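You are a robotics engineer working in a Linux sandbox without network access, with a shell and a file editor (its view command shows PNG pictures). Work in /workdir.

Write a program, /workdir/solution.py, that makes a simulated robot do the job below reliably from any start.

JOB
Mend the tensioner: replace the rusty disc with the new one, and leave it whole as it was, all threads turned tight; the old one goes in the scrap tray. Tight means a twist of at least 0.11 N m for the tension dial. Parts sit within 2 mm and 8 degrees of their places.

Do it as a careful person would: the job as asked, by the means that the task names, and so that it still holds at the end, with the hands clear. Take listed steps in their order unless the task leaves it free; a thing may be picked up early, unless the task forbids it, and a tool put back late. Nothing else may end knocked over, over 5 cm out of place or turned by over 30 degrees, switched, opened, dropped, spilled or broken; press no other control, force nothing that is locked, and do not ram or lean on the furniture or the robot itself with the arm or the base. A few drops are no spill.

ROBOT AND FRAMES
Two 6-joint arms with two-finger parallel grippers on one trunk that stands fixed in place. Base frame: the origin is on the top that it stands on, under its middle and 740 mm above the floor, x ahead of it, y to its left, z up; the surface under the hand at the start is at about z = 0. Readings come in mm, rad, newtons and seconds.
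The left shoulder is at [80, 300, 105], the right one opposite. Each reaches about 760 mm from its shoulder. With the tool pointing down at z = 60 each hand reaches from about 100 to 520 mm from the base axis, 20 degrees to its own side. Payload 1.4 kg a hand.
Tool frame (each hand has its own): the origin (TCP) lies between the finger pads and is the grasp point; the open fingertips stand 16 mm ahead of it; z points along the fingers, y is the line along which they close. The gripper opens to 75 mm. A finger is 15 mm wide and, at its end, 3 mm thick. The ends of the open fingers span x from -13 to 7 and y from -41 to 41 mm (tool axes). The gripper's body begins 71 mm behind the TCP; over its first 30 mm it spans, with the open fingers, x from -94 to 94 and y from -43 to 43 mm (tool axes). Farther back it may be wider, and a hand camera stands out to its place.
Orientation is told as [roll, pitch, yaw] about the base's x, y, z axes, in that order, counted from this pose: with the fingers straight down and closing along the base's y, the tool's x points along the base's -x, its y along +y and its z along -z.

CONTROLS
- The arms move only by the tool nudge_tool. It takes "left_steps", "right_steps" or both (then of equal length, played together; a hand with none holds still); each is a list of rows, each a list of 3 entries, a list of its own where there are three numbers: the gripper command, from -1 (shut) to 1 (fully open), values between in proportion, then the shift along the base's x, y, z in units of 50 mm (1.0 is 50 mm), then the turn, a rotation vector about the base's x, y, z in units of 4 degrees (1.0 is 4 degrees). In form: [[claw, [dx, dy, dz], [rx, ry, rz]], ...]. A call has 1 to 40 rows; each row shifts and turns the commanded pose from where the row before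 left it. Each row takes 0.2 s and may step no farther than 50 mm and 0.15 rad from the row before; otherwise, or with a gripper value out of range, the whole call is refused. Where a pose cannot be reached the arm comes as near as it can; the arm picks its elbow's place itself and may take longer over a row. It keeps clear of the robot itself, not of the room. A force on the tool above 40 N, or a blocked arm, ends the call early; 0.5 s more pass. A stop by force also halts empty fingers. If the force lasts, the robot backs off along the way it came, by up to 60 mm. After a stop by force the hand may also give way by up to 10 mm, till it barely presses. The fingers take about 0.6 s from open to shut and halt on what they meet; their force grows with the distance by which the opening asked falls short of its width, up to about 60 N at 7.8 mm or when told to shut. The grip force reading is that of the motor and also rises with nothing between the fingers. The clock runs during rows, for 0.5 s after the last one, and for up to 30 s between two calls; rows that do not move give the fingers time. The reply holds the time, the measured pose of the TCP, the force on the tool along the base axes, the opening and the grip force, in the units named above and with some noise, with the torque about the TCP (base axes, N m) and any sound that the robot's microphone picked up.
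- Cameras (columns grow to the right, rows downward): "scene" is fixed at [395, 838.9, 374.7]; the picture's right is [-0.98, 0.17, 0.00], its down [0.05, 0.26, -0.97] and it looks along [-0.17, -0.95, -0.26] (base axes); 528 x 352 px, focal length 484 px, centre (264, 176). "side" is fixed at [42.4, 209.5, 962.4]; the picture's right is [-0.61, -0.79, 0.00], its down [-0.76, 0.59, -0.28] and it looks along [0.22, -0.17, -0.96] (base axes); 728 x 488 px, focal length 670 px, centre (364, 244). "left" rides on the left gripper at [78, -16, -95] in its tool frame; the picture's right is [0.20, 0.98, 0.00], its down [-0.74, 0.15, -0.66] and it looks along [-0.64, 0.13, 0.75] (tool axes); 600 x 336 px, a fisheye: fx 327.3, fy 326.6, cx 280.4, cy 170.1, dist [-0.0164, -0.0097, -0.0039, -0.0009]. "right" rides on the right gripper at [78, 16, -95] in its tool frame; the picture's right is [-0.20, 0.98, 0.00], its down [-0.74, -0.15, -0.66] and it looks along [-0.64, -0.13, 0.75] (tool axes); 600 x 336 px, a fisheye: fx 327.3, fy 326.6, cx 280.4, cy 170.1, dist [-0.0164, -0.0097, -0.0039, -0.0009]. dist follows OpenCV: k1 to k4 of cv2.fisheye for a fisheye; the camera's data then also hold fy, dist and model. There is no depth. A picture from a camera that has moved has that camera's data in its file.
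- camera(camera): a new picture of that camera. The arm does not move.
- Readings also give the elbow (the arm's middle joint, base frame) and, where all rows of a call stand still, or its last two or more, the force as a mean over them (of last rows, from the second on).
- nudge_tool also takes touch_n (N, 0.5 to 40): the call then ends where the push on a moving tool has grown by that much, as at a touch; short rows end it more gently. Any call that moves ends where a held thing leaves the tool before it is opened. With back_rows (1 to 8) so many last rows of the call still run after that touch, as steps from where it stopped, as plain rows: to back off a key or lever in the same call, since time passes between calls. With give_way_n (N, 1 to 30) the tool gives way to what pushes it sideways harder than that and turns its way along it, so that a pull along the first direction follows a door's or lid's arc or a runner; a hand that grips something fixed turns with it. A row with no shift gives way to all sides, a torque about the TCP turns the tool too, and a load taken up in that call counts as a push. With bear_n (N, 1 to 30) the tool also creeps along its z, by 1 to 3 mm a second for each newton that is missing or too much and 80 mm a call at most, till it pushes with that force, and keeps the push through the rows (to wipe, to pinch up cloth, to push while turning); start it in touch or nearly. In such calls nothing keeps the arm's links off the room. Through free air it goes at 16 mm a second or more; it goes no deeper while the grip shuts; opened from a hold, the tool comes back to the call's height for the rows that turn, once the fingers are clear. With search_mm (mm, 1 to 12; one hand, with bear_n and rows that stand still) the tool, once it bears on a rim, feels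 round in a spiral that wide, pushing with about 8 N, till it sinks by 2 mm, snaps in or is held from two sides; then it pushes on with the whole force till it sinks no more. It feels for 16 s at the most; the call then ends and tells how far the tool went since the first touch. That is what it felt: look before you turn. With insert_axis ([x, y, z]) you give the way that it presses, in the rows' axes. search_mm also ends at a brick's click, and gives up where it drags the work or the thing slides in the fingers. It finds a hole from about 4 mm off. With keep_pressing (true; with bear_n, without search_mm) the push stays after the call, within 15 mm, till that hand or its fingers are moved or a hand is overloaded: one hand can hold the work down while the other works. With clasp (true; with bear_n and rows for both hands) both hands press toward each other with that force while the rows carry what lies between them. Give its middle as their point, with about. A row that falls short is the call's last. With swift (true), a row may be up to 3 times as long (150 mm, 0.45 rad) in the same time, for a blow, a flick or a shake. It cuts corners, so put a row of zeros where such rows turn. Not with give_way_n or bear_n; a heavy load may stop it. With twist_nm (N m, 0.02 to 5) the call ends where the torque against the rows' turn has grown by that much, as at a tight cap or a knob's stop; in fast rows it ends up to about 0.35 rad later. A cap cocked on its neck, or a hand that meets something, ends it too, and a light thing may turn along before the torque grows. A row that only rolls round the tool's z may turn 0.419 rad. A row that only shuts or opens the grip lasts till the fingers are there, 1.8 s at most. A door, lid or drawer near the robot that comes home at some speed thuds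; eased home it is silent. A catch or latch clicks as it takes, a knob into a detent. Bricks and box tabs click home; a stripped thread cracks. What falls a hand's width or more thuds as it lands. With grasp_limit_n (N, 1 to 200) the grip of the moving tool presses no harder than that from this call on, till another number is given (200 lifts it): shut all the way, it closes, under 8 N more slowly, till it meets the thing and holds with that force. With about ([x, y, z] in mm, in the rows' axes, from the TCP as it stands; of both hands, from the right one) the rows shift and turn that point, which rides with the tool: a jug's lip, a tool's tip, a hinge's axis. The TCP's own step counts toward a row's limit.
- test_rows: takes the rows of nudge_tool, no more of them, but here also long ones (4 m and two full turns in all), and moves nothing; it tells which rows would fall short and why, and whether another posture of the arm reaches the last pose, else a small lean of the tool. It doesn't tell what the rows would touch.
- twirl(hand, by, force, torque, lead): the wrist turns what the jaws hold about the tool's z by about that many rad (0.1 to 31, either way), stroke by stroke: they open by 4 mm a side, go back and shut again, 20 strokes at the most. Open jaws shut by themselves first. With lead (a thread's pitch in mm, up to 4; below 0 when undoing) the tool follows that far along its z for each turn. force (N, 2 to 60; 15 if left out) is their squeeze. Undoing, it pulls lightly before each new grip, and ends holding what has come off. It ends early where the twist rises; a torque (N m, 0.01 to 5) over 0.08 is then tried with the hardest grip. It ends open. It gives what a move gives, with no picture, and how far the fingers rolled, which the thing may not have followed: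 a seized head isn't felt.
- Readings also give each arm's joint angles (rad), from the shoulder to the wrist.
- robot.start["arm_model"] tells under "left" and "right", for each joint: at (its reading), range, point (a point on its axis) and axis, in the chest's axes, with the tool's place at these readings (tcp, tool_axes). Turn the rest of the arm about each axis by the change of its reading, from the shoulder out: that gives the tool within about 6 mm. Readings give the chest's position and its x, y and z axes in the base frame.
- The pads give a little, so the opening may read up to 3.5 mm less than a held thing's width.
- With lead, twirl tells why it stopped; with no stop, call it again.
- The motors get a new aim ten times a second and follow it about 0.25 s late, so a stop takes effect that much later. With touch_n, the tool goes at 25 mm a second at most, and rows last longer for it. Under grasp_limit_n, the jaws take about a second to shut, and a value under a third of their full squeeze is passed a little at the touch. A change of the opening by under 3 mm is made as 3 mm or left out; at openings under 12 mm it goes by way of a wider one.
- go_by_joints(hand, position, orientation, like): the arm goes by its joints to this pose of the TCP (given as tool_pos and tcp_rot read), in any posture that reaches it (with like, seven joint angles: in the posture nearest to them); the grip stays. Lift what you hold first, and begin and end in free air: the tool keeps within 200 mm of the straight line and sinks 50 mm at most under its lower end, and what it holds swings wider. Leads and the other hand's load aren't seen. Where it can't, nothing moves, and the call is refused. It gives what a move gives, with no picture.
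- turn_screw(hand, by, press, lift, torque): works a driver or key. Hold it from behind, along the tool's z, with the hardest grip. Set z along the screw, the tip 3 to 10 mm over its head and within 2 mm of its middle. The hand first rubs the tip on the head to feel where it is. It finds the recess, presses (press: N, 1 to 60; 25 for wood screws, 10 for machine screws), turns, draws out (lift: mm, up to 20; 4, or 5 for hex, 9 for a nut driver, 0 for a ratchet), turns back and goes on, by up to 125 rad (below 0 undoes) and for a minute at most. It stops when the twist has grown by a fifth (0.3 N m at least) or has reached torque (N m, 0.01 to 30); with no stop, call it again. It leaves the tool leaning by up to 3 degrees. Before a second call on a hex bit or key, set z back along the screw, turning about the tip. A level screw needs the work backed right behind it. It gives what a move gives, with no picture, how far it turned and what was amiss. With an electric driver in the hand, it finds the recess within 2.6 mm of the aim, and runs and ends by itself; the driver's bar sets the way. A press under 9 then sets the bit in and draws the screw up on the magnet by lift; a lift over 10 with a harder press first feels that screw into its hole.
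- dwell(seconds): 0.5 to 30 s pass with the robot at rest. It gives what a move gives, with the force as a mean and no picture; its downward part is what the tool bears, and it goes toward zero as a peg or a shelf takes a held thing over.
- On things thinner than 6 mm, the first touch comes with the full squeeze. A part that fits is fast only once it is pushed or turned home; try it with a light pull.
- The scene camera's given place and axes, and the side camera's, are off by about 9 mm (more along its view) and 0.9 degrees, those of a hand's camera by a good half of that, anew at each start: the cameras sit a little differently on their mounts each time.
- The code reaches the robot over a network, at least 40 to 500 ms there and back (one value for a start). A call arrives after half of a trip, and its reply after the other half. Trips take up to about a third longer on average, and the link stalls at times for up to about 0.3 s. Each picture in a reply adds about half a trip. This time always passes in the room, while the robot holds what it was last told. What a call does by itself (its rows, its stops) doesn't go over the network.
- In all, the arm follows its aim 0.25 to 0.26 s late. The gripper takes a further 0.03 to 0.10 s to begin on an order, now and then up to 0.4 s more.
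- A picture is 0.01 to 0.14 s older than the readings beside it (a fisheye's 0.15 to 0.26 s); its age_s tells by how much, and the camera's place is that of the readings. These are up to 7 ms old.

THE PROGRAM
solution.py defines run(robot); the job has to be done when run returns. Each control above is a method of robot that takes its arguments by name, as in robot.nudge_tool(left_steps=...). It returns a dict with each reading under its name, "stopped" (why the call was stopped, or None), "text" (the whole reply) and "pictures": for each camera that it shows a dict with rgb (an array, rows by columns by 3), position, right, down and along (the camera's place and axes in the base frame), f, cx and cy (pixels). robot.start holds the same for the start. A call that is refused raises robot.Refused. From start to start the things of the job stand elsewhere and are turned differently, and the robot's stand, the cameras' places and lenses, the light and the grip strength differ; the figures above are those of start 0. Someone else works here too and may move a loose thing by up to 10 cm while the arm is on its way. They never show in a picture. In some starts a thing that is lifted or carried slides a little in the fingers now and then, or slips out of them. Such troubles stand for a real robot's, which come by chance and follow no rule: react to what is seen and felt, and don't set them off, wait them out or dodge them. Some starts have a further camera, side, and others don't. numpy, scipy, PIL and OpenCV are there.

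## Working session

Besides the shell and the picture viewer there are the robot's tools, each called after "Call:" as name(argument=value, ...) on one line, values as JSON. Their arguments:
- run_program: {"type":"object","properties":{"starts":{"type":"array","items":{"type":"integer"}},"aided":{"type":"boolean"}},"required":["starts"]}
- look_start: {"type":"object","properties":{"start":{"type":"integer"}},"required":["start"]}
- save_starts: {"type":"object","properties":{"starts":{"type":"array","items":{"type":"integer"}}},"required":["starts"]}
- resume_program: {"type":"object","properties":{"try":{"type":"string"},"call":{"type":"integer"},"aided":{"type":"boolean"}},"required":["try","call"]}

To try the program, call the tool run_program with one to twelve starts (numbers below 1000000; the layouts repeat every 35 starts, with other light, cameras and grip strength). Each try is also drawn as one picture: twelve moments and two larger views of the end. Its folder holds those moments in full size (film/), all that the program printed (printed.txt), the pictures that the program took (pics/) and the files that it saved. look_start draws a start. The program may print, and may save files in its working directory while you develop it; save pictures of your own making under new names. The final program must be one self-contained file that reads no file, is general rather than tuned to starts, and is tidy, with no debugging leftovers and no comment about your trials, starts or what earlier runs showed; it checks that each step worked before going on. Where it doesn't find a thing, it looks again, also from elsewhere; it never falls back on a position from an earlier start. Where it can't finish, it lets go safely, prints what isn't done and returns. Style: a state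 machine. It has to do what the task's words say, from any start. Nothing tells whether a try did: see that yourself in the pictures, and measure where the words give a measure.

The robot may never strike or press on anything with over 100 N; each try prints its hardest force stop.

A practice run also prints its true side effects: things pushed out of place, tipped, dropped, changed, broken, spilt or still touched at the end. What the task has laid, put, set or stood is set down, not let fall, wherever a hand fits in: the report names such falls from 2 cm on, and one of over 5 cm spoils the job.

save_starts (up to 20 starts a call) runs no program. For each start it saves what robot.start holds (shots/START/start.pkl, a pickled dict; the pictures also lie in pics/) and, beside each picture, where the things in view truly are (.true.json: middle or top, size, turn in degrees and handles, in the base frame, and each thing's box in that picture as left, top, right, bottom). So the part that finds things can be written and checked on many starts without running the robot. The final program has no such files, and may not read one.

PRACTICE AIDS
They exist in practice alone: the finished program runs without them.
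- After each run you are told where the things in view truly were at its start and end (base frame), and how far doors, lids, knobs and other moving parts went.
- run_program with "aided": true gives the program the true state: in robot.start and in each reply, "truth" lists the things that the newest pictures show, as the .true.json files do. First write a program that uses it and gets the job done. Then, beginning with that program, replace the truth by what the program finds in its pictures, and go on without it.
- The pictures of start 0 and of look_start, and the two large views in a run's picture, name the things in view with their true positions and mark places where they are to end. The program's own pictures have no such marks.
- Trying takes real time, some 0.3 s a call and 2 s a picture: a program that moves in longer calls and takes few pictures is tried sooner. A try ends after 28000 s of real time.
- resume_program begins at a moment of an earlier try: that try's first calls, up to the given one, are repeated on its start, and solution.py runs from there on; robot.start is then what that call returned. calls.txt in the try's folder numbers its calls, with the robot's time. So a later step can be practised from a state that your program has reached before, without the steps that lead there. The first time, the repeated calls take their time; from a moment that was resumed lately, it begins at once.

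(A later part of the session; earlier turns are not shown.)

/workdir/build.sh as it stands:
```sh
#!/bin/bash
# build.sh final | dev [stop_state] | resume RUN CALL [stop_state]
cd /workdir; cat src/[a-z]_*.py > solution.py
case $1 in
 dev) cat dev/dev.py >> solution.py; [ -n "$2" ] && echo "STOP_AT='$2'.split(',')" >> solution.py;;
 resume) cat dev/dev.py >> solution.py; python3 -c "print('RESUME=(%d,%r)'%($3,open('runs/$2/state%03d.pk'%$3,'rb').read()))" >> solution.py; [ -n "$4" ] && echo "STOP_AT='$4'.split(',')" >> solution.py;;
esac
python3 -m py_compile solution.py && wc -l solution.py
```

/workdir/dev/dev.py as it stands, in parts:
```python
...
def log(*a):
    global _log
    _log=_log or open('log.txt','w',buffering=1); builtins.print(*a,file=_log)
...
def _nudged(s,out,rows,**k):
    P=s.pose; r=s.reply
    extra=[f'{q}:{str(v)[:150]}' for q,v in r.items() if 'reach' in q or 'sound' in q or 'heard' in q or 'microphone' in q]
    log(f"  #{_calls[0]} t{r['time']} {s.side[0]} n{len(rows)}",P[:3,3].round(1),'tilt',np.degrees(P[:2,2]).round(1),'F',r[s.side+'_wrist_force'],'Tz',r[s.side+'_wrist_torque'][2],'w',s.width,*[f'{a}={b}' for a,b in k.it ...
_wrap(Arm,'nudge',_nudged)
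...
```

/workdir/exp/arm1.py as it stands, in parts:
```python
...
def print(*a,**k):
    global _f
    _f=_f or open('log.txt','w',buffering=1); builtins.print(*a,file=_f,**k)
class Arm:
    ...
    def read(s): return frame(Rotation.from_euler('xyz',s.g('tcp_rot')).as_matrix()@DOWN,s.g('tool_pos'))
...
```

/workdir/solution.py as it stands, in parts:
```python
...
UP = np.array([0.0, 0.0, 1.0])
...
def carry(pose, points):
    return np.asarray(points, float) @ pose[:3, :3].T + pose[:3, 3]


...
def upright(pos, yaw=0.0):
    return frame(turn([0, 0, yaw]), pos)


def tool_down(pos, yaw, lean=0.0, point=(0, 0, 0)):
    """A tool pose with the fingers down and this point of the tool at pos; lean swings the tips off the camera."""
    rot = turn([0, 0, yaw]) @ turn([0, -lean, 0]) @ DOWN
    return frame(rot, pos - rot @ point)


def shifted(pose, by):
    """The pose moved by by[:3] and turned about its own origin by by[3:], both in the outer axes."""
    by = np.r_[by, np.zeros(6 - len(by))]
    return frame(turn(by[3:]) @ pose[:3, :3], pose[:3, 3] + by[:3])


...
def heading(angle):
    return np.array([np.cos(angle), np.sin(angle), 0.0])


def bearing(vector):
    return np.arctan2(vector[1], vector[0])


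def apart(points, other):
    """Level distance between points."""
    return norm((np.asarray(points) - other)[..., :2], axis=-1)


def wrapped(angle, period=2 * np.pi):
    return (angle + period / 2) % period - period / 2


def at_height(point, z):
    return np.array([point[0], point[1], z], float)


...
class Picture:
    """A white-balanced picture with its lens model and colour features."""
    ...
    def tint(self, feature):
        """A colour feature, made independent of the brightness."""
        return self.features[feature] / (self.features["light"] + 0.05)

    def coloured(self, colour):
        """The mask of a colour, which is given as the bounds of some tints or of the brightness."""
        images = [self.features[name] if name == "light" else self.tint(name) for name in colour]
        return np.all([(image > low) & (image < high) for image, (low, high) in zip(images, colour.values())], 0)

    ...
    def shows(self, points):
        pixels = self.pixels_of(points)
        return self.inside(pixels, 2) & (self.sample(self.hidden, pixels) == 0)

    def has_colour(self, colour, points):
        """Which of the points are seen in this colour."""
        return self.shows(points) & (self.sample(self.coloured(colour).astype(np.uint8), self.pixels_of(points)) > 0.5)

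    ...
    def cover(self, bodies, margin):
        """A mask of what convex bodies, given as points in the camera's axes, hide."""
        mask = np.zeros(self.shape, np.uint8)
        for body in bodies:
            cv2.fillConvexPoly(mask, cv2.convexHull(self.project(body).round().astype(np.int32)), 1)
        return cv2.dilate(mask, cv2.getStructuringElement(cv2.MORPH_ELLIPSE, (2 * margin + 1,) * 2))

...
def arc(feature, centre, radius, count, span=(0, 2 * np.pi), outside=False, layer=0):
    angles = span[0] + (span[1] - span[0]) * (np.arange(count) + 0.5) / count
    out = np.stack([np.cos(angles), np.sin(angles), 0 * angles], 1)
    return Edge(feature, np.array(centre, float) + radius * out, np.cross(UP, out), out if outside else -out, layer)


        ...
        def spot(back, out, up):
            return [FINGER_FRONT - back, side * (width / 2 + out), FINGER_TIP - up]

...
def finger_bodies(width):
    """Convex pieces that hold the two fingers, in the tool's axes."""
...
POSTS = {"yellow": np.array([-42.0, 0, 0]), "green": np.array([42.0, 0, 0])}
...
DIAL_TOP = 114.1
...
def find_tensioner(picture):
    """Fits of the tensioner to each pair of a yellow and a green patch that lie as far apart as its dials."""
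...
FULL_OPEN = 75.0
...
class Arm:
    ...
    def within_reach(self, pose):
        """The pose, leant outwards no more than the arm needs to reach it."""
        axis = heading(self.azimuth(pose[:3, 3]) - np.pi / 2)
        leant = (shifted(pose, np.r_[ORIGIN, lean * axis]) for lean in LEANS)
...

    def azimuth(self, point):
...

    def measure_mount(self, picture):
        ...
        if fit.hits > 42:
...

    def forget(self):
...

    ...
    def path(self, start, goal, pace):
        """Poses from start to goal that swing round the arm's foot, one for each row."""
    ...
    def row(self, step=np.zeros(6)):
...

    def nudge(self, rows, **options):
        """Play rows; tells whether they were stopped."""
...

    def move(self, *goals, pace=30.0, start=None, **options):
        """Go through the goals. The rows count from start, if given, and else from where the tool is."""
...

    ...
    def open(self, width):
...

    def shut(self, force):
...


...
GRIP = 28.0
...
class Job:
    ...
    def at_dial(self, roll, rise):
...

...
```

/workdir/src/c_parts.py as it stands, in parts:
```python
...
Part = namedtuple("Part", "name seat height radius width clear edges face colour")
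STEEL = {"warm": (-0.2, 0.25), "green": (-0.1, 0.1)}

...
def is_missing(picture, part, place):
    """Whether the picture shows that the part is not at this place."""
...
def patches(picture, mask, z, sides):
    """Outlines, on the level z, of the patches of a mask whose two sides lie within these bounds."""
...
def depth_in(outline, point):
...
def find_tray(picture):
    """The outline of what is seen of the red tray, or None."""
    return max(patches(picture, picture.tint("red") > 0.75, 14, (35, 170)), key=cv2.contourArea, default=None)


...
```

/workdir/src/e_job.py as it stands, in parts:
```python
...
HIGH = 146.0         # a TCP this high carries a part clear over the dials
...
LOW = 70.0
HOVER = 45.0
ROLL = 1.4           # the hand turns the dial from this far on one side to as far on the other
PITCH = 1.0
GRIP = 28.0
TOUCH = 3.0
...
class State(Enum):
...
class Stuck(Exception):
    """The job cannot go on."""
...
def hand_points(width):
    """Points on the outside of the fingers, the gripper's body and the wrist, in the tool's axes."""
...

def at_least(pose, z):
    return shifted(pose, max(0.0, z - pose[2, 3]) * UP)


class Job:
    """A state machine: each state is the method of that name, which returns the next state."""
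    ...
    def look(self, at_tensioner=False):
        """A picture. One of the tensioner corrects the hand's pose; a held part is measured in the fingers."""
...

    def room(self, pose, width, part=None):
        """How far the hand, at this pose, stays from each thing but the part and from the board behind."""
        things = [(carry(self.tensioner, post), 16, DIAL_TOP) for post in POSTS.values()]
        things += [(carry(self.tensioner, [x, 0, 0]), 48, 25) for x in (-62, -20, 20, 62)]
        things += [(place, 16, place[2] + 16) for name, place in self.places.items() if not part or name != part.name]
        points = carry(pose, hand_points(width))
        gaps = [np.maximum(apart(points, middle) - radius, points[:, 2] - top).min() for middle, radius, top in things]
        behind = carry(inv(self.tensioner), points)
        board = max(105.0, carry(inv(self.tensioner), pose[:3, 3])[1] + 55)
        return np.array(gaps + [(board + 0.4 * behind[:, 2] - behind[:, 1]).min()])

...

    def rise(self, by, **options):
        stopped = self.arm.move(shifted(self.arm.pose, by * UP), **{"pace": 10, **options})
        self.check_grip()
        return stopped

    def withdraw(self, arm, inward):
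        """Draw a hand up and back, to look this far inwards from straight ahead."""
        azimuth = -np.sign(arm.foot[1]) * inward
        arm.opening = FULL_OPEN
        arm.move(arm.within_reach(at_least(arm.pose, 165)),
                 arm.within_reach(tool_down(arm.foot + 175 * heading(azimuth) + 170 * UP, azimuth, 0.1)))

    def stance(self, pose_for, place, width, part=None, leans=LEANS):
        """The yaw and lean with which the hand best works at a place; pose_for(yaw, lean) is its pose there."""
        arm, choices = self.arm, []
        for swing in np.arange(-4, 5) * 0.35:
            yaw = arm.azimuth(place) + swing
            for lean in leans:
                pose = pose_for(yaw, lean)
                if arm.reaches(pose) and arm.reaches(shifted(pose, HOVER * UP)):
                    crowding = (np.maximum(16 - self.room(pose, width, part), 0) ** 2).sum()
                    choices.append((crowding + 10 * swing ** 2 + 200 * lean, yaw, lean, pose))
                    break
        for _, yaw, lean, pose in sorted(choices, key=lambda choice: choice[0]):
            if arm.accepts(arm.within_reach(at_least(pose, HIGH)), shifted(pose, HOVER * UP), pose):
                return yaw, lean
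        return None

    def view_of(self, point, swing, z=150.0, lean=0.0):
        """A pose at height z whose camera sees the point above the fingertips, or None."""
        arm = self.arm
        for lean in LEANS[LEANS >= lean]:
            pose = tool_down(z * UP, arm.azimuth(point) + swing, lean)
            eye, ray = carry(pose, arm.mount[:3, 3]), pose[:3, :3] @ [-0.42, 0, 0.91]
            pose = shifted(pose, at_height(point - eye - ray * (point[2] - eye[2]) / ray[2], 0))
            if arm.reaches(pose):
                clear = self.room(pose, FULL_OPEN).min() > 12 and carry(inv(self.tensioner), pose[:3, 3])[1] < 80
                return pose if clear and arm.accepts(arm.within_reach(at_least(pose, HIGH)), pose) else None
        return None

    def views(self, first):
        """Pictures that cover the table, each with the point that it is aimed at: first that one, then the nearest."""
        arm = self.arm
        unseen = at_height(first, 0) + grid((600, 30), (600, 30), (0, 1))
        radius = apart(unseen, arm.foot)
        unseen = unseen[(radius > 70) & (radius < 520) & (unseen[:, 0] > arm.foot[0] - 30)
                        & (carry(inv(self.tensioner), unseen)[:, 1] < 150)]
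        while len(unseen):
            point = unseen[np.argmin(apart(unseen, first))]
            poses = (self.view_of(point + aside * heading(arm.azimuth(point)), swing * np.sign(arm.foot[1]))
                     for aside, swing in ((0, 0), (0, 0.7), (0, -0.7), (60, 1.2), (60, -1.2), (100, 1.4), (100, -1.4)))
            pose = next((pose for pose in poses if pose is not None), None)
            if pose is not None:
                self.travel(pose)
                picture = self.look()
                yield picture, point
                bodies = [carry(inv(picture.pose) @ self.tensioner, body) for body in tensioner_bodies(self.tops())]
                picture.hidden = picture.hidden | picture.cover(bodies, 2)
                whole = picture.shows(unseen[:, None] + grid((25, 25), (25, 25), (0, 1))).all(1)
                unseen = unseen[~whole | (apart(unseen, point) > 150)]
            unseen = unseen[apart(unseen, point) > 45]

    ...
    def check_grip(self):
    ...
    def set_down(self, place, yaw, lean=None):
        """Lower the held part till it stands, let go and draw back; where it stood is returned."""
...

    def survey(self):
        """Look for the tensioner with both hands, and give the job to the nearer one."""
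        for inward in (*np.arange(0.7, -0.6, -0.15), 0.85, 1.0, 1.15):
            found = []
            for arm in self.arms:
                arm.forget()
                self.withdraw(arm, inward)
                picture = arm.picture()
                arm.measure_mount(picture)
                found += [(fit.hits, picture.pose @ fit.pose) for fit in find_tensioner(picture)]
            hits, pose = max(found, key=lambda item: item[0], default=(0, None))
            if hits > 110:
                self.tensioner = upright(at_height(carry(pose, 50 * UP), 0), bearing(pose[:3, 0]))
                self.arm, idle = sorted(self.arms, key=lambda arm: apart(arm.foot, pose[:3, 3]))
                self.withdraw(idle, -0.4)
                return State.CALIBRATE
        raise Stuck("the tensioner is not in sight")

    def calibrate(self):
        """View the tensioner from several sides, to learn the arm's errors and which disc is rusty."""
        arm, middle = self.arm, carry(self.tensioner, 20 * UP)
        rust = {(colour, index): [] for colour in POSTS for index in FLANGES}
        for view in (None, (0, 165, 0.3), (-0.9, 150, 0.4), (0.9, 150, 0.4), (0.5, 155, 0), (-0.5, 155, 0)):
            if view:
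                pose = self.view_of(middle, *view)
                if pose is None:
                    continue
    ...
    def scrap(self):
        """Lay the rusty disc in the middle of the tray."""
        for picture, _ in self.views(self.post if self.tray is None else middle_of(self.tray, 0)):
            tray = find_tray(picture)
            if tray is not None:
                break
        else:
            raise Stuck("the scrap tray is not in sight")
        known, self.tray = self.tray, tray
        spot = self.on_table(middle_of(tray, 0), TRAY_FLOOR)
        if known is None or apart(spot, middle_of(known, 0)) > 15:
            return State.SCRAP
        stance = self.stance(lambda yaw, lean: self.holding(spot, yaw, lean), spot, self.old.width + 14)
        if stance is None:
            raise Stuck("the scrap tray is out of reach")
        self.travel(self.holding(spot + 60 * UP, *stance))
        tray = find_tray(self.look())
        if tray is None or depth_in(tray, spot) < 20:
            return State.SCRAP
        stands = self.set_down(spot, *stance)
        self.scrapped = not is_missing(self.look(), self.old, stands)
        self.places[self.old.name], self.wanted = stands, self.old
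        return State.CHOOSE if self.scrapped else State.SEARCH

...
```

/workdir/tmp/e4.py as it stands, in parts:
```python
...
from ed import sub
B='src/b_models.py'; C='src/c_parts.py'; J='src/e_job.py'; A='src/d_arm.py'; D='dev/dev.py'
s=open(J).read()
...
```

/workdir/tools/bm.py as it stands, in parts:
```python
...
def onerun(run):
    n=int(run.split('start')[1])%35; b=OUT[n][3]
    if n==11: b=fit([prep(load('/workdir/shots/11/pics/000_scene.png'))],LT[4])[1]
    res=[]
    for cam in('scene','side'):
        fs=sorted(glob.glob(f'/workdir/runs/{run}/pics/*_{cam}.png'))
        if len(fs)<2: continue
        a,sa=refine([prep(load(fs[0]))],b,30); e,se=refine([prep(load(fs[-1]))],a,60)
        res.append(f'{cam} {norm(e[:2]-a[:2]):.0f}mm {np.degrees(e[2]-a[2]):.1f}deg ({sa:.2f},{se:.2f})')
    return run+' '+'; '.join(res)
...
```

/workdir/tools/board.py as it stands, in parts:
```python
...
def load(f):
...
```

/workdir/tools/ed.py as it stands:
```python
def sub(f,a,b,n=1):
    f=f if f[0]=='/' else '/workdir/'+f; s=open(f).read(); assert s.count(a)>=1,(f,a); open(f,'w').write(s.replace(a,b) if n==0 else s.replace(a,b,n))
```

```bash
cd /workdir && python3 - <<'E'
import sys; sys.path.insert(0,'tools')
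from ed import sub
f='src/e_job.py'; s=open(f).read()
def between(a,b):
    i=s.index(a); return s[i:s.index(b,i)]
sub(f,between('    def room(self','    def rise(self'),'''    def room(self, pose, width, part=None, board=BOARD):
        """How far the hand, at this pose, stays from each thing but the part and from the board behind."""
        things = [(carry(self.tensioner, post), 16, DIAL_TOP) for post in POSTS.values()]
        things += [(carry(self.tensioner, [x, 0, 0]), 48, 25) for x in (-62, -20, 20, 62)]
        things += [(place, 16, place[2] + 16) for name, place in self.places.items() if not part or name != part.name]
        points = carry(pose, hand_points(width))
        gaps = [np.maximum(apart(points, middle) - radius, points[:, 2] - top).min() for middle, radius, top in things]
        return np.array(gaps + [(board + BOARD_SLOPE * points[:, 2] - self.behind(points)).min()])

    def behind(self, points):
        """How far points lie behind the tensioner's posts."""
        return carry(inv(self.tensioner), points)[..., 1]

    def routes(self, goal):
        """Ways to the goal: a low one, a high one, and high ones that bend towards the arm's foot."""
        arm = self.arm
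        for height in (LOW, HIGH):
            first, last = (arm.within_reach(at_least(pose, height)) for pose in (arm.pose, goal))
            yield [first, last]
        way = arm.path(first, last, 10)
        middle = way[len(way) // 2]
        for inwards in (45, 90):
            yield [first, arm.within_reach(shifted(middle, -inwards * heading(arm.azimuth(middle[:3, 3])))), last]

    def travel(self, goal):
        """Go up, across and down to the goal, by the first route that is clear, or else by the clearest."""
        arm, choices = self.arm, []
        for route in self.routes(goal):
            way = [pose for leg in zip(route, route[1:]) for pose in arm.path(*leg, 20)]
            choices.append((sum(crowding(self.room(pose, arm.opening)) for pose in way), route))
            if choices[-1][0] == 0:
                break
        stopped = arm.move(*min(choices[1:] or choices, key=lambda choice: choice[0])[1], goal)
        self.check_grip()
        if stopped:
            raise Stuck(arm.reply["stopped"])

''')
sub(f,between('    def withdraw(self','    def stance(self'),'''    def withdraw(self, arm, inward):
        """Draw a hand up and straight back; only then swing it, to look this far inwards from straight ahead."""
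        azimuths = arm.azimuth(arm.pose[:3, 3]), -np.sign(arm.foot[1]) * inward
        folded = [tool_down(arm.foot + 130 * heading(azimuth) + 220 * UP, azimuth, 0.3) for azimuth in azimuths]
        arm.opening = FULL_OPEN
        arm.move(*map(arm.within_reach, [at_least(arm.pose, 165), *folded]))

''')
sub(f,'''                    crowding = (np.maximum(16 - self.room(pose, width, part), 0) ** 2).sum()
                    choices.append((crowding + 10 * swing ** 2 + 200 * lean, yaw, lean, pose))''','''                    room = self.room(pose, width, part, max(BOARD, self.behind(place) + 45))
                    choices.append((crowding(room) + 10 * swing ** 2 + 200 * lean, yaw, lean, pose))''')
sub(f,"carry(inv(self.tensioner), pose[:3, 3])[1] < 80","self.behind(pose[:3, 3]) < 80")
sub(f,'''(unseen[:, 0] > arm.foot[0] - 30)
                        & (carry(inv(self.tensioner), unseen)[:, 1] < 150)]''','''(unseen[:, 0] > arm.foot[0] - 30)
                        & (self.behind(unseen) < 150)]''')
sub(f,'''def at_least(pose, z):''','''def crowding(gaps):
    return (np.maximum(16 - gaps, 0) ** 2).sum()


def at_least(pose, z):''')
sub(f,'''HOVER = 45.0
''','''HOVER = 45.0
BOARD = 90.0         # the instruction board stands at least so far behind the posts, and leans back
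BOARD_SLOPE = 0.48
''')
sub(f,between('    def survey(self','    def calibrate(self'),'''    def overviews(self):
        """Pictures of the table: from the fixed cameras, and then also from each hand as it swings round."""
        fixed = [name for name in ("side", "scene") if name in self.robot.start["pictures"]]
        for name in fixed:
            yield Picture(self.robot.camera(camera=name)["pictures"][name])
        for arm in self.arms:
            for inward in (0.55, 0.25, 0.85, 1.15, 0.4, 0.7, 1.0, 0.0, -0.3):
                self.withdraw(arm, inward)
                picture = arm.picture()
                arm.measure_mount(picture)
                yield picture
                yield Picture(self.robot.camera(camera="scene")["pictures"]["scene"])

    def survey(self):
        """Look for the tensioner, and give the job to the nearer hand."""
        for arm in self.arms:
            arm.forget()
        for picture in self.overviews():
            fit = max(find_tensioner(picture), key=lambda fit: fit.hits, default=None)
            if fit and fit.hits > 110 and fit.share > 0.6:
                pose = picture.pose @ fit.pose
                self.tensioner = upright(at_height(carry(pose, 50 * UP), 0), bearing(pose[:3, 0]))
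                self.arm = min(self.arms, key=lambda arm: apart(arm.foot, pose[:3, 3]))
                self.arm.move(self.arm.within_reach(at_least(self.arm.pose, 165)))
                return State.CALIBRATE
        raise Stuck("the tensioner is not in sight")

''')
sub(f,'''        tray = find_tray(self.look())
        if tray is None or depth_in(tray, spot) < 20:
            return State.SCRAP
        stands = self.set_down(spot, *stance)
        self.scrapped = not is_missing(self.look(), self.old, stands)
''','''        if is_outside_tray(self.look(), spot):
            return State.SCRAP
        stands = self.set_down(spot, *stance)
        picture = self.look()
        self.scrapped = not is_missing(picture, self.old, stands) and not is_outside_tray(picture, stands)
''')
f='src/c_parts.py'
sub(f,'''    return max(patches(picture, picture.tint("red") > 0.75, 14, (35, 170)), key=cv2.contourArea, default=None)
''','''    return max(patches(picture, picture.coloured(TRAY_RED), 14, (35, 170)), key=cv2.contourArea, default=None)


def is_outside_tray(picture, spot):
    """Whether the picture shows that the tray's floor does not lie around a spot."""
    ring = np.vstack([arc("", spot, radius, 24).points for radius in (22, 30)])
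    ring = ring[picture.shows(ring)]
    return len(ring) > 8 and picture.has_colour(TRAY_RED, ring).mean() < 0.5
''')
sub(f,'''STEEL = {''','''TRAY_RED = {"red": (0.75, 5)}
STEEL = {''')
E
cat >> dev/dev.py <<'E'
_ot=is_outside_tray
def is_outside_tray(p,s):
    o=_ot(p,s); ring=np.vstack([arc("",s,r,24).points for r in (22,30)]); ring=ring[p.shows(ring)]; log('    outside tray',o,len(ring),len(ring) and round(p.has_colour(TRAY_RED,ring).mean(),2)); return o
_routes=Job.routes
def _r(s,g):
    for i,r in enumerate(_routes(s,g)):
        if i>1: log('    route',i)
        yield r
Job.routes=_r
E
./build.sh dev unscrew; python3 - <<'E'
import sys,pickle,glob; sys.path.insert(0,'/workdir')
import solution
from solution import *
solution.log=lambda *a:None
for r in sorted(glob.glob('runs/030_*')):
    out=[]
    for f in sorted(glob.glob(r+'/[0-9]*.pkl')):
        d=pickle.load(open(f,'rb'))
        if d['state']=='SCRAP' and not d['held']:
            p=Picture(list(d['pictures'].values())[0]); p.pose=d['cam']; p.hidden=p.cover([carry(inv(d['mount']),b) for b in finger_bodies(d['width'])],2)
            import re
            st=[l for l in open(r+'/log.txt').read().split('== SCRAP')[-1].split('\n') if 'stands' in l][0]
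            s=np.array(re.findall(r'-?[\d.]+',st),float)
            ring=np.vstack([arc("",s,r_,24).points for r_ in (22,30)]); ring=ring[p.shows(ring)]
            print(r,len(ring),p.has_colour(TRAY_RED,ring).mean())
E
```

```text
1590 solution.py
runs/030_start10 47 0.8936170212765957
runs/030_start2 47 0.8085106382978723
runs/030_start3 47 0.8085106382978723
runs/030_start5 47 0.851063829787234
runs/030_start7 47 0.851063829787234
runs/030_start8 48 0.875
runs/030_start9 47 0.8723404255319149
```

```bash
cd /workdir && sed -i 's/if choices\[-1\]\[0\] == 0:/if choices[-1][0] < 4:/' src/e_job.py && ./build.sh dev unscrew && cat >> solution.py <<'E'
_ov=Job.overviews
def _o(s):
    for p in _ov(s):
        if p.dist is not None: yield p
Job.overviews=_o
E
```

```text
1590 solution.py
```

Call:
run_program(starts=[29,11,21,17,6], aided=true)

```text
start 29: the program ran to its end; ended at 33 s after 24 calls; force stops 0; side effects: none; picture: runs/031_start29/film.png
truly, at the start (base frame, mm): 
truly, at the end (base frame, mm): 
Not done: the rusty disc is not in the scrap tray; the stack is not built up with the new disc; the dial has not been turned tight.

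start 11: the program ran to its end; ended at 51 s after 51 calls; force stops 0; side effects: none; picture: runs/031_start11/film.png
truly, at the start (base frame, mm): 
truly, at the end (base frame, mm): 
Not done: the rusty disc is not in the scrap tray; the stack is not built up with the new disc; the dial has not been turned tight.

start 21: the program ran to its end; ended at 23 s after 24 calls; force stops 0; side effects: none; picture: runs/031_start21/film.png
truly, at the start (base frame, mm): felt washer middle [292.0, -115.0, 44.0], turned -45.0 degrees; new disc middle [191.0, 21.0, 13.0], turned -72.0 degrees; disc middle [292.0, -115.0, 61.0], turned -45.0 degrees; release collar middle [292.0, -115.0, 70.0], turned -45.0 degrees; tension spring middle [292.0, -115.0, 82.0], turned -45.0 degrees; spring collar middle [292.0, -115.0, 94.0], turned -45.0 degrees; disc middle [351.0, -175.0, 51.0], turned -45.0 degrees; disc middle [351.0, -175.0, 61.0], turned -45.0 degrees; release collar middle [351.0, -175.0, 70.0], turned -45.0 degrees; tension spring middle [351.0, -175.0, 82.0], turned -45.0 degrees; spring collar middle [351.0, -175.0, 94.0], turned -45.0 degrees; tension dial middle [292.0, -115.0, 106.0], turned -45.0 degrees; tension dial middle [351.0, -175.0, 106.0], turned -45.0 degrees; rusty disc middle [292.0, -115.0, 51.0], turned -45.0 degrees; scrap tray top [506.0, -286.0, 4.0], turned -45.0 degrees; scrap tray middle [506.0, -286.0, 10.0], turned -45.0 degrees
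truly, at the end (base frame, mm): new disc middle [191.0, 21.0, 13.0], turned -72.0 degrees; disc middle [292.0, -115.0, 61.0], turned -45.0 degrees; release collar middle [292.0, -115.0, 70.0], turned -45.0 degrees; tension spring middle [292.0, -115.0, 82.0], turned -45.0 degrees; spring collar middle [292.0, -115.0, 94.0], turned -45.0 degrees; disc middle [351.0, -175.0, 51.0], turned -45.0 degrees; disc middle [351.0, -175.0, 61.0], turned -45.0 degrees; release collar middle [351.0, -175.0, 70.0], turned -45.0 degrees; tension spring middle [351.0, -175.0, 82.0], turned -45.0 degrees; spring collar middle [351.0, -175.0, 94.0], turned -45.0 degrees; tension dial middle [292.0, -115.0, 106.0], turned -45.0 degrees; tension dial middle [351.0, -175.0, 106.0], turned -45.0 degrees; rusty disc middle [292.0, -115.0, 51.0], turned -45.0 degrees; scrap tray top [506.0, -286.0, 4.0], turned -45.0 degrees; leaflet middle [502.0, -22.0, 133.0], turned -44.0 degrees; spares rest middle [191.0, 21.0, 8.0], turned -72.0 degrees
Not done: the rusty disc is not in the scrap tray; the stack is not built up with the new disc; the dial has not been turned tight.

start 17: the program ran to its end; ended at 24 s after 21 calls; force stops 0; side effects: none; picture: runs/031_start17/film.png
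truly, at the start (base frame, mm): 
truly, at the end (base frame, mm): 
Not done: the rusty disc is not in the scrap tray; the stack is not built up with the new disc; the dial has not been turned tight.

start 6: the program ran to its end; ended at 33 s after 24 calls; force stops 0; side effects: none; picture: runs/031_start6/film.png
truly, at the start (base frame, mm): 
truly, at the end (base frame, mm): 
Not done: the rusty disc is not in the scrap tray; the stack is not built up with the new disc; the dial has not been turned tight.
```

```bash
cd /workdir && sed -i 's/LT\[4\])\[1\]/shifted(LT[4],[64,-82,0]))[1]/' tools/bm.py; OMP_NUM_THREADS=1 python3 tools/bm.py $(cd runs; ls -d 031*); for r in runs/031*; do grep -E "^==|tensioner \[|route|reach|blocked" $r/log.txt | cut -c1-110; done
```

```text
031_start11 scene 1mm 0.5deg (0.59,0.57); side 0mm -0.1deg (0.86,0.87)
031_start17 scene 1mm -0.2deg (0.64,0.84); side 1mm 0.2deg (0.71,0.38)
031_start21 scene 1mm 0.5deg (0.59,0.56); side 25mm -2.1deg (0.20,0.76)
031_start29 scene 2mm -0.4deg (0.84,0.68); side 0mm -0.0deg (0.76,0.77)
031_start6 scene 1mm 0.1deg (0.42,0.82); side 0mm -0.1deg (0.86,0.84)
== SURVEY at call 0 
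== CALIBRATE at call 32 
    tensioner [ 386.33 -233.01    0.  ] -42.984482547147415 yellow 46 lean 0.06 rest ((227.76461791992188, -13
== UNSCREW at call 48 
== SURVEY at call 0 
== CALIBRATE at call 5 
    tensioner [230.4  147.23   0.  ] -90.19535197176911 yellow 46 lean 0.0 rest ((180.2604217529297, 381.22753
== UNSCREW at call 18 
== SURVEY at call 0 
== CALIBRATE at call 5 
    tensioner [ 306.03 -152.85    0.  ] -48.043434616305824 yellow 46 lean 0.0 rest ((182.35235595703125, 15.8
== UNSCREW at call 21 
== SURVEY at call 0 
== CALIBRATE at call 5 
    tensioner [275.16  91.47   0.  ] -137.1790538257041 yellow 46 lean 0.0 rest ((359.4200134277344, 304.83355
== UNSCREW at call 21 
== SURVEY at call 0 
== CALIBRATE at call 5 
    tensioner [ 325.06 -160.9     0.  ] -45.99599884551081 yellow 46 lean 0.0 rest ((223.1961212158203, -49.64
== UNSCREW at call 21 
```

```bash
cd /workdir && ./build.sh dev
```

```text
1589 solution.py
```

Call:
run_program(starts=[11,7,29,23,13,16,18,19], aided=true)

```text
start 11: the program ran to its end; ended at 708 s after 496 calls; force stops 0; side effects: none; picture: runs/032_start11/film.png
truly, at the start (base frame, mm): 
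truly, at the end (base frame, mm): felt washer middle [363.0, -186.0, 44.0], turned -57.0 degrees; new disc middle [363.0, -186.0, 51.0], turned -40.0 degrees; disc middle [363.0, -186.0, 61.0], turned -36.0 degrees; release collar middle [363.0, -186.0, 70.0], turned -46.0 degrees; tension spring middle [363.0, -186.0, 82.0], turned -46.0 degrees; spring collar middle [362.0, -186.0, 94.0], turned -46.0 degrees; disc middle [422.0, -245.0, 51.0], turned -45.0 degrees; disc middle [422.0, -245.0, 61.0], turned -45.0 degrees; release collar middle [422.0, -245.0, 70.0], turned -45.0 degrees; tension spring middle [422.0, -245.0, 82.0], turned -45.0 degrees; spring collar middle [422.0, -245.0, 94.0], turned -45.0 degrees; tension dial middle [363.0, -186.0, 106.0], turned 43.0 degrees; tension dial middle [422.0, -245.0, 106.0], turned -45.0 degrees; rusty disc middle [592.0, -361.0, 9.0], turned -85.0 degrees; scrap tray top [576.0, -357.0, 4.0], turned -45.0 degrees; spares rest middle [237.0, -110.0, 8.0], turned -14.0 degrees
The tensioner is mended.

start 7: the program ran to its end; ended at 759 s after 448 calls; force stops 0; side effects: none; picture: runs/032_start7/film.png
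truly, at the start (base frame, mm): felt washer middle [309.0, 132.0, 44.0], turned -135.0 degrees; new disc middle [427.0, 123.0, 13.0], turned -170.0 degrees; disc middle [309.0, 132.0, 61.0], turned -135.0 degrees; release collar middle [309.0, 132.0, 70.0], turned -135.0 degrees; tension spring middle [309.0, 132.0, 82.0], turned -135.0 degrees; spring collar middle [309.0, 132.0, 94.0], turned -135.0 degrees; felt washer middle [250.0, 73.0, 44.0], turned -135.0 degrees; disc middle [250.0, 73.0, 51.0], turned -135.0 degrees; disc middle [250.0, 73.0, 61.0], turned -135.0 degrees; release collar middle [250.0, 73.0, 70.0], turned -135.0 degrees; tension spring middle [250.0, 73.0, 82.0], turned -135.0 degrees; spring collar middle [250.0, 73.0, 94.0], turned -135.0 degrees; tension dial middle [309.0, 132.0, 106.0], turned -135.0 degrees; tension dial middle [250.0, 73.0, 106.0], turned -135.0 degrees; rusty disc middle [309.0, 132.0, 51.0], turned -135.0 degrees; scrap tray top [138.0, -81.0, 4.0], turned -135.0 degrees
truly, at the end (base frame, mm): felt washer middle [309.0, 132.0, 44.0], turned -135.0 degrees; new disc middle [309.0, 132.0, 51.0], turned 100.0 degrees; disc middle [309.0, 132.0, 61.0], turned -175.0 degrees; release collar middle [309.0, 133.0, 70.0], turned -136.0 degrees; tension spring middle [309.0, 133.0, 82.0], turned -136.0 degrees; spring collar middle [309.0, 132.0, 94.0], turned -137.0 degrees; felt washer middle [250.0, 73.0, 44.0], turned -135.0 degrees; disc middle [250.0, 73.0, 51.0], turned -135.0 degrees; disc middle [250.0, 73.0, 61.0], turned -135.0 degrees; release collar middle [250.0, 73.0, 70.0], turned -135.0 degrees; tension spring middle [250.0, 73.0, 82.0], turned -135.0 degrees; spring collar middle [250.0, 73.0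, 94.0], turned -135.0 degrees; tension dial middle [309.0, 132.0, 106.0], turned -80.0 degrees; tension dial middle [250.0, 73.0, 106.0], turned -135.0 degrees; rusty disc middle [139.0, -84.0, 9.0], turned 141.0 degrees; scrap tray top [138.0, -81.0, 4.0], turned -135.0 degrees
The tensioner is mended.

start 29: the program ran to its end; ended at 806 s after 432 calls; force stops 0; side effects: none; picture: runs/032_start29/film.png
truly, at the start (base frame, mm): 
truly, at the end (base frame, mm): felt washer middle [309.0, 132.0, 44.0], turned -144.0 degrees; new disc middle [309.0, 132.0, 51.0], turned 164.0 degrees; disc middle [309.0, 133.0, 61.0], turned -129.0 degrees; release collar middle [309.0, 132.0, 70.0], turned -136.0 degrees; tension spring middle [309.0, 132.0, 82.0], turned -138.0 degrees; spring collar middle [309.0, 132.0, 94.0], turned -137.0 degrees; felt washer middle [250.0, 73.0, 44.0], turned -135.0 degrees; disc middle [250.0, 73.0, 51.0], turned -135.0 degrees; disc middle [250.0, 73.0, 61.0], turned -135.0 degrees; release collar middle [250.0, 73.0, 70.0], turned -135.0 degrees; tension spring middle [250.0, 73.0, 82.0], turned -135.0 degrees; spring collar middle [250.0, 73.0, 94.0], turned -135.0 degrees; tension dial middle [309.0, 132.0, 106.0], turned -73.0 degrees; tension dial middle [250.0, 73.0, 106.0], turned -135.0 degrees; rusty disc middle [138.0, -84.0, 9.0], turned 134.0 degrees; scrap tray top [138.0, -81.0, 4.0], turned -135.0 degrees
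The tensioner is mended.

start 23: the program ran to its end; ended at 695 s after 433 calls; force stops 0; side effects: none; picture: runs/032_start23/film.png
truly, at the start (base frame, mm): felt washer middle [309.0, 132.0, 44.0], turned -135.0 degrees; new disc middle [427.0, 261.0, 13.0], turned -170.0 degrees; disc middle [309.0, 132.0, 61.0], turned -135.0 degrees; release collar middle [309.0, 132.0, 70.0], turned -135.0 degrees; tension spring middle [309.0, 132.0, 82.0], turned -135.0 degrees; spring collar middle [309.0, 132.0, 94.0], turned -135.0 degrees; disc middle [250.0, 73.0, 51.0], turned -135.0 degrees; disc middle [250.0, 73.0, 61.0], turned -135.0 degrees; release collar middle [250.0, 73.0, 70.0], turned -135.0 degrees; tension spring middle [250.0, 73.0, 82.0], turned -135.0 degrees; tension dial middle [309.0, 132.0, 106.0], turned -135.0 degrees; tension dial middle [250.0, 73.0, 106.0], turned -135.0 degrees; rusty disc middle [309.0, 132.0, 51.0], turned -135.0 degrees; scrap tray top [138.0, -81.0, 4.0], turned -135.0 degrees; spares rest middle [427.0, 261.0, 8.0], turned -170.0 degrees; leaflet middle [513.0, 28.0, 133.0], turned -144.0 degrees
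truly, at the end (base frame, mm): felt washer middle [309.0, 133.0, 44.0], turned -134.0 degrees; new disc middle [309.0, 133.0, 51.0], turned 162.0 degrees; disc middle [309.0, 133.0, 61.0], turned -156.0 degrees; release collar middle [309.0, 133.0, 70.0], turned 164.0 degrees; tension spring middle [309.0, 133.0, 82.0], turned -137.0 degrees; spring collar middle [309.0, 133.0, 94.0], turned -137.0 degrees; felt washer middle [250.0, 73.0, 44.0], turned -135.0 degrees; disc middle [250.0, 73.0, 51.0], turned -135.0 degrees; disc middle [250.0, 73.0, 61.0], turned -135.0 degrees; release collar middle [250.0, 73.0, 70.0], turned -135.0 degrees; tension spring middle [250.0, 73.0, 82.0], turned -135.0 degrees; spring collar middle [250.0, 73.0, 94.0], turned -135.0 degrees; tension dial middle [309.0, 132.0, 106.0], turned -72.0 degrees; tension dial middle [250.0, 73.0, 106.0], turned -135.0 degrees; rusty disc middle [139.0, -82.0, 9.0], turned 160.0 degrees; scrap tray top [138.0, -81.0, 4.0], turned -135.0 degrees
The tensioner is mended.

start 13: the program ran to its end; ended at 704 s after 417 calls; force stops 0; side effects: none; picture: runs/032_start13/film.png
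truly, at the start (base frame, mm): felt washer middle [309.0, 132.0, 44.0], turned -135.0 degrees; new disc middle [355.0, 283.0, 13.0], turned -143.0 degrees; disc middle [309.0, 132.0, 61.0], turned -135.0 degrees; release collar middle [309.0, 132.0, 70.0], turned -135.0 degrees; tension spring middle [309.0, 132.0, 82.0], turned -135.0 degrees; spring collar middle [309.0, 132.0, 94.0], turned -135.0 degrees; disc middle [250.0, 73.0, 61.0], turned -135.0 degrees; release collar middle [250.0, 73.0, 70.0], turned -135.0 degrees; tension spring middle [250.0, 73.0, 82.0], turned -135.0 degrees; tension dial middle [309.0, 132.0, 106.0], turned -135.0 degrees; tension dial middle [250.0, 73.0, 106.0], turned -135.0 degrees; rusty disc middle [309.0, 132.0, 51.0], turned -135.0 degrees; scrap tray top [138.0, -81.0, 4.0], turned -135.0 degrees; spares rest middle [355.0, 283.0, 8.0], turned -143.0 degrees; thread cone middle [265.0, -477.0, 57.0], turned -135.0 degrees; thread cone middle [194.0, -513.0, 57.0], turned -65.0 degrees
truly, at the end (base frame, mm): felt washer middle [309.0, 133.0, 44.0], turned -136.0 degrees; new disc middle [309.0, 133.0, 51.0], turned -175.0 degrees; disc middle [309.0, 133.0, 61.0], turned -175.0 degrees; release collar middle [309.0, 132.0, 70.0], turned -136.0 degrees; tension spring middle [309.0, 133.0, 82.0], turned -135.0 degrees; spring collar middle [309.0, 132.0, 94.0], turned -136.0 degrees; felt washer middle [250.0, 73.0, 44.0], turned -135.0 degrees; disc middle [250.0, 73.0, 51.0], turned -135.0 degrees; disc middle [250.0, 73.0, 61.0], turned -135.0 degrees; release collar middle [250.0, 73.0, 70.0], turned -135.0 degrees; tension spring middle [250.0, 73.0, 82.0], turned -135.0 degrees; spring collar middle [250.0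, 73.0, 94.0], turned -135.0 degrees; tension dial middle [309.0, 132.0, 106.0], turned -72.0 degrees; tension dial middle [250.0, 73.0, 106.0], turned -135.0 degrees; rusty disc middle [141.0, -85.0, 9.0], turned 157.0 degrees; scrap tray top [138.0, -81.0, 4.0], turned -135.0 degrees
The tensioner is mended.

start 16: the program ran to its end; ended at 635 s after 445 calls; force stops 0; side effects: none; picture: runs/032_start16/film.png
truly, at the start (base frame, mm): 
truly, at the end (base frame, mm): felt washer middle [309.0, 132.0, 44.0], turned -135.0 degrees; new disc middle [309.0, 132.0, 51.0], turned -158.0 degrees; disc middle [309.0, 132.0, 61.0], turned -137.0 degrees; release collar middle [309.0, 133.0, 70.0], turned -137.0 degrees; tension spring middle [309.0, 132.0, 82.0], turned -115.0 degrees; spring collar middle [309.0, 133.0, 94.0], turned -136.0 degrees; felt washer middle [250.0, 73.0, 44.0], turned -135.0 degrees; disc middle [250.0, 73.0, 51.0], turned -135.0 degrees; disc middle [250.0, 73.0, 61.0], turned -135.0 degrees; release collar middle [250.0, 73.0, 70.0], turned -135.0 degrees; tension spring middle [250.0, 73.0, 82.0], turned -135.0 degrees; spring collar middle [250.0, 73.0, 94.0], turned -135.0 degrees; tension dial middle [309.0, 132.0, 106.0], turned -78.0 degrees; tension dial middle [250.0, 73.0, 106.0], turned -135.0 degrees; rusty disc middle [138.0, -87.0, 9.0], turned 137.0 degrees; scrap tray top [138.0, -81.0, 4.0], turned -135.0 degrees
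The tensioner is mended.

start 18: the program ran to its end; ended at 655 s after 444 calls; force stops 0; side effects: none; picture: runs/032_start18/film.png
truly, at the start (base frame, mm): 
truly, at the end (base frame, mm): felt washer middle [309.0, 132.0, 44.0], turned -135.0 degrees; new disc middle [309.0, 133.0, 51.0], turned -159.0 degrees; disc middle [309.0, 133.0, 61.0], turned -156.0 degrees; release collar middle [309.0, 133.0, 70.0], turned -114.0 degrees; tension spring middle [309.0, 132.0, 82.0], turned -136.0 degrees; spring collar middle [309.0, 133.0, 94.0], turned -136.0 degrees; felt washer middle [250.0, 73.0, 44.0], turned -135.0 degrees; disc middle [250.0, 73.0, 51.0], turned -135.0 degrees; disc middle [250.0, 73.0, 61.0], turned -135.0 degrees; release collar middle [250.0, 73.0, 70.0], turned -135.0 degrees; tension spring middle [250.0, 73.0, 82.0], turned -135.0 degrees; spring collar middle [250.0, 73.0, 94.0], turned -135.0 degrees; tension dial middle [309.0, 132.0, 106.0], turned -68.0 degrees; tension dial middle [250.0, 73.0, 106.0], turned -135.0 degrees; rusty disc middle [139.0, -84.0, 9.0], turned 139.0 degrees; scrap tray top [138.0, -81.0, 4.0], turned -135.0 degrees
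The tensioner is mended.

start 19: the program ran to its end; ended at 792 s after 507 calls; force stops 0; side effects: none; picture: runs/032_start19/film.png
truly, at the start (base frame, mm): 
truly, at the end (base frame, mm): felt washer middle [225.0, 212.0, 44.0], turned -90.0 degrees; new disc middle [225.0, 212.0, 51.0], turned -39.0 degrees; disc middle [225.0, 212.0, 61.0], turned -89.0 degrees; release collar middle [225.0, 212.0, 70.0], turned -112.0 degrees; tension spring middle [225.0, 212.0, 82.0], turned -110.0 degrees; spring collar middle [225.0, 212.0, 94.0], turned -145.0 degrees; felt washer middle [225.0, 128.0, 44.0], turned -90.0 degrees; disc middle [225.0, 128.0, 51.0], turned -90.0 degrees; disc middle [225.0, 128.0, 61.0], turned -90.0 degrees; release collar middle [225.0, 128.0, 70.0], turned -90.0 degrees; tension spring middle [225.0, 128.0, 82.0], turned -90.0 degrees; spring collar middle [225.0, 128.0, 94.0], turned -90.0 degrees; tension dial middle [225.0, 212.0, 106.0], turned -22.0 degrees; tension dial middle [225.0, 128.0, 106.0], turned -90.0 degrees; rusty disc middle [318.0, 94.0, 9.0], turned -141.0 degrees; scrap tray top [319.0, 92.0, 4.0], turned 97.0 degrees
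The tensioner is mended.
```

```bash
cd /workdir && OMP_NUM_THREADS=1 python3 tools/bm.py $(cd runs; ls -d 032*)
```

```text
032_start11 scene 0mm -0.0deg (0.59,0.58); side 0mm -0.0deg (0.86,0.85)
032_start13 scene 0mm -0.0deg (0.70,0.71); side 0mm -0.0deg (0.85,0.86)
032_start16 scene 5mm 0.7deg (0.41,0.81); side 0mm -0.0deg (0.83,0.84)
032_start18 scene 0mm -0.1deg (0.61,0.61); side 2mm -0.3deg (0.45,0.80)
032_start19 scene 1mm -0.2deg (0.47,0.82); side 56mm 19.4deg (0.56,0.15)
032_start23 scene 1mm -0.0deg (0.84,0.85); side 0mm 0.1deg (0.84,0.85)
032_start29 scene 0mm -0.0deg (0.84,0.84); side 0mm -0.0deg (0.76,0.77)
032_start7 scene 2mm -0.0deg (0.45,0.77); side 0mm -0.0deg (0.84,0.85)
```

```bash
cd /workdir && for r in 032_start11 032_start7 032_start18; do echo $r; sed -n '/== SCREW_ON/,$p' runs/$r/log.txt | grep -E "twist|rise|==" | tail -9 | sed -E 's/tilt.*Tz/Tz/' | cut -c1-170; done; grep "tensioner \[" runs/032_start19/log.txt | cut -c1-330; python3 - <<'E'
import cv2,glob,numpy as np
a=cv2.imread('shots/19/pics/000_side.png'); b=cv2.imread(sorted(glob.glob('runs/032_start19/pics/*side.png'))[-1])
cv2.imwrite('tmp/a.png',np.hstack([a,b]))
E
```

```text
032_start11
  #472 t659.6 r n23 [ 369.8 -187.6  118.1] Tz 0.03 w 31.2 twist_nm=0.1 
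  #476 t673.1 r n23 [ 369.1 -186.3  119.2] Tz 0.05 w 31.0 twist_nm=0.1 
  #480 t684.8 r n23 [ 369.1 -189.1  117.2] Tz -0.05 w 30.8 twist_nm=0.1 row 14 (right hand): the torque grew by the amount asked; the co
    rise dial 0.22 56 1.0
== TIGHTEN at call 483 
  #486 t697.2 r n38 [ 371.9 -190.1  117.9] Tz -0.02 w 30.5 twist_nm=0.28 row 14 (right hand): the torque grew by the amount asked; the co
  #487 t698.6 r n38 [ 371.9 -190.2  117.9] Tz 0.01 w 30.5 twist_nm=0.28 row 4 (right hand): the torque grew by the amount asked; the com
    rise dial 0.26 56 1.0
== RETREAT at call 490 
032_start7
  #424 t705.8 l n23 [303.2 118.5 118.1] Tz 0.01 w 31.1 twist_nm=0.1 
  #428 t720.0 l n23 [303.2 118.3 117.7] Tz 0.01 w 30.4 twist_nm=0.1 
  #432 t732.3 l n23 [303.8 118.2 118.2] Tz -0.11 w 30.4 twist_nm=0.1 row 14 (left hand): the torque grew by the amount asked; the com
    rise dial 0.13 53 0.95
== TIGHTEN at call 435 
  #438 t745.8 l n38 [304.2 118.4 117.1] Tz 0.02 w 30.4 twist_nm=0.28 row 18 (left hand): the torque grew by the amount asked; the com
  #439 t748.0 l n38 [304.4 118.3 117.1] Tz 0.07 w 30.4 twist_nm=0.28 row 4 (left hand): the torque grew by the amount asked; the comm
    rise dial 0.2 55 0.98
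== RETREAT at call 442 
032_start18
  #420 t608.6 l n23 [290.4 127.  116.9] Tz -0.01 w 31.2 twist_nm=0.1 
  #424 t622.2 l n23 [290.3 126.5 117.6] Tz 0.01 w 31.0 twist_nm=0.1 
  #428 t634.1 l n23 [292.9 126.8 118.7] Tz -0.08 w 30.2 twist_nm=0.1 row 14 (left hand): the torque grew by the amount asked; the com
    rise dial 0.23 55 0.98
== TIGHTEN at call 431 
  #434 t644.7 l n38 [291.2 128.2 119.1] Tz 0.0 w 30.5 twist_nm=0.28 row 11 (left hand): the torque grew by the amount asked; the com
  #435 t646.2 l n38 [291.3 128.1 119.1] Tz 0.04 w 30.5 twist_nm=0.28 row 4 (left hand): the torque grew by the amount asked; the comm
    rise dial 0.2 56 1.0
== RETREAT at call 438 
    tensioner [227.21 171.55   0.  ] -90.46124412663994 yellow 46 lean 0.0 rest ((332.59619140625, 252.89089965820312), (74.2339859008789, 70.0085220336914), 8.525091171264648) tray ((320.8050842285156, 96.21015167236328), (92.6925048828125, 137.34515380859375), 6.964629173278809)
```

View /workdir/tmp/a.png

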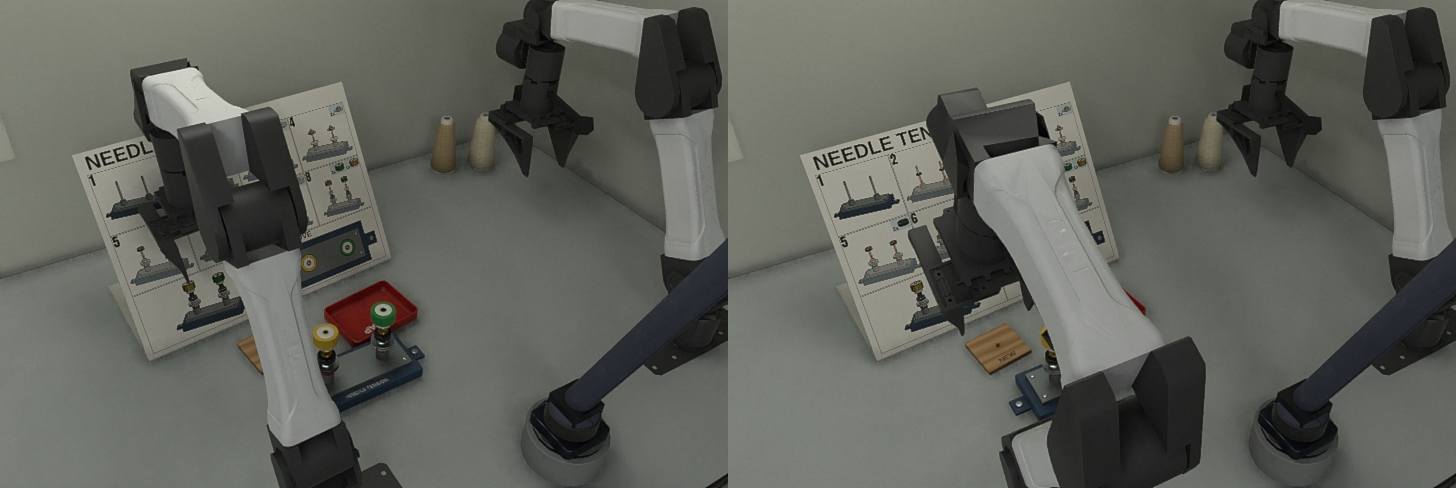

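```bash
cd /workdir && ./build.sh resume 032_start11 483 && cat >> solution.py <<'E'
def _t(s):
    arm=s.arm
    def rep(tag):
        c=arm.robot.camera(camera='side'); t=[(x['yaw'],x['centre'][2]) for x in c.get('truth') or [] if x['name']=='tension dial']
        c=arm.robot.camera(camera=arm.side); t+=[(x['yaw'],x['centre'][2]) for x in c.get('truth') or [] if x['name']=='tension dial']
        print(tag,'roll',round(np.degrees(wrapped(bearing(-arm.pose[:3,0])-arm.azimuth(s.post))),1),'Tz',arm.reply[arm.side+'_wrist_torque'][2],t,(arm.reply['stopped'] or '')[:40])
    arm.move(s.at_dial(0.8,0)); arm.shut(1.3*GRIP); rep('start')
    for i in range(16):
        arm.nudge([arm.row(np.r_[0,0,0,0,0,-0.017])]*2+[arm.row()]*2); rep(i)
        if abs(arm.reply[arm.side+'_wrist_torque'][2])>0.42: break
    arm.open(48); rep('open')
    return State.DONE
Job.tighten=_t
E
grep -n "" runs/032_start11/calls.txt | sed -n '482,486p'
```

```text
1590 solution.py
482:482 687.1 s nudge_tool
483:483 687.2 s camera
484:484 689.5 s nudge_tool
485:485 691.5 s nudge_tool
486:486 697.2 s nudge_tool
```

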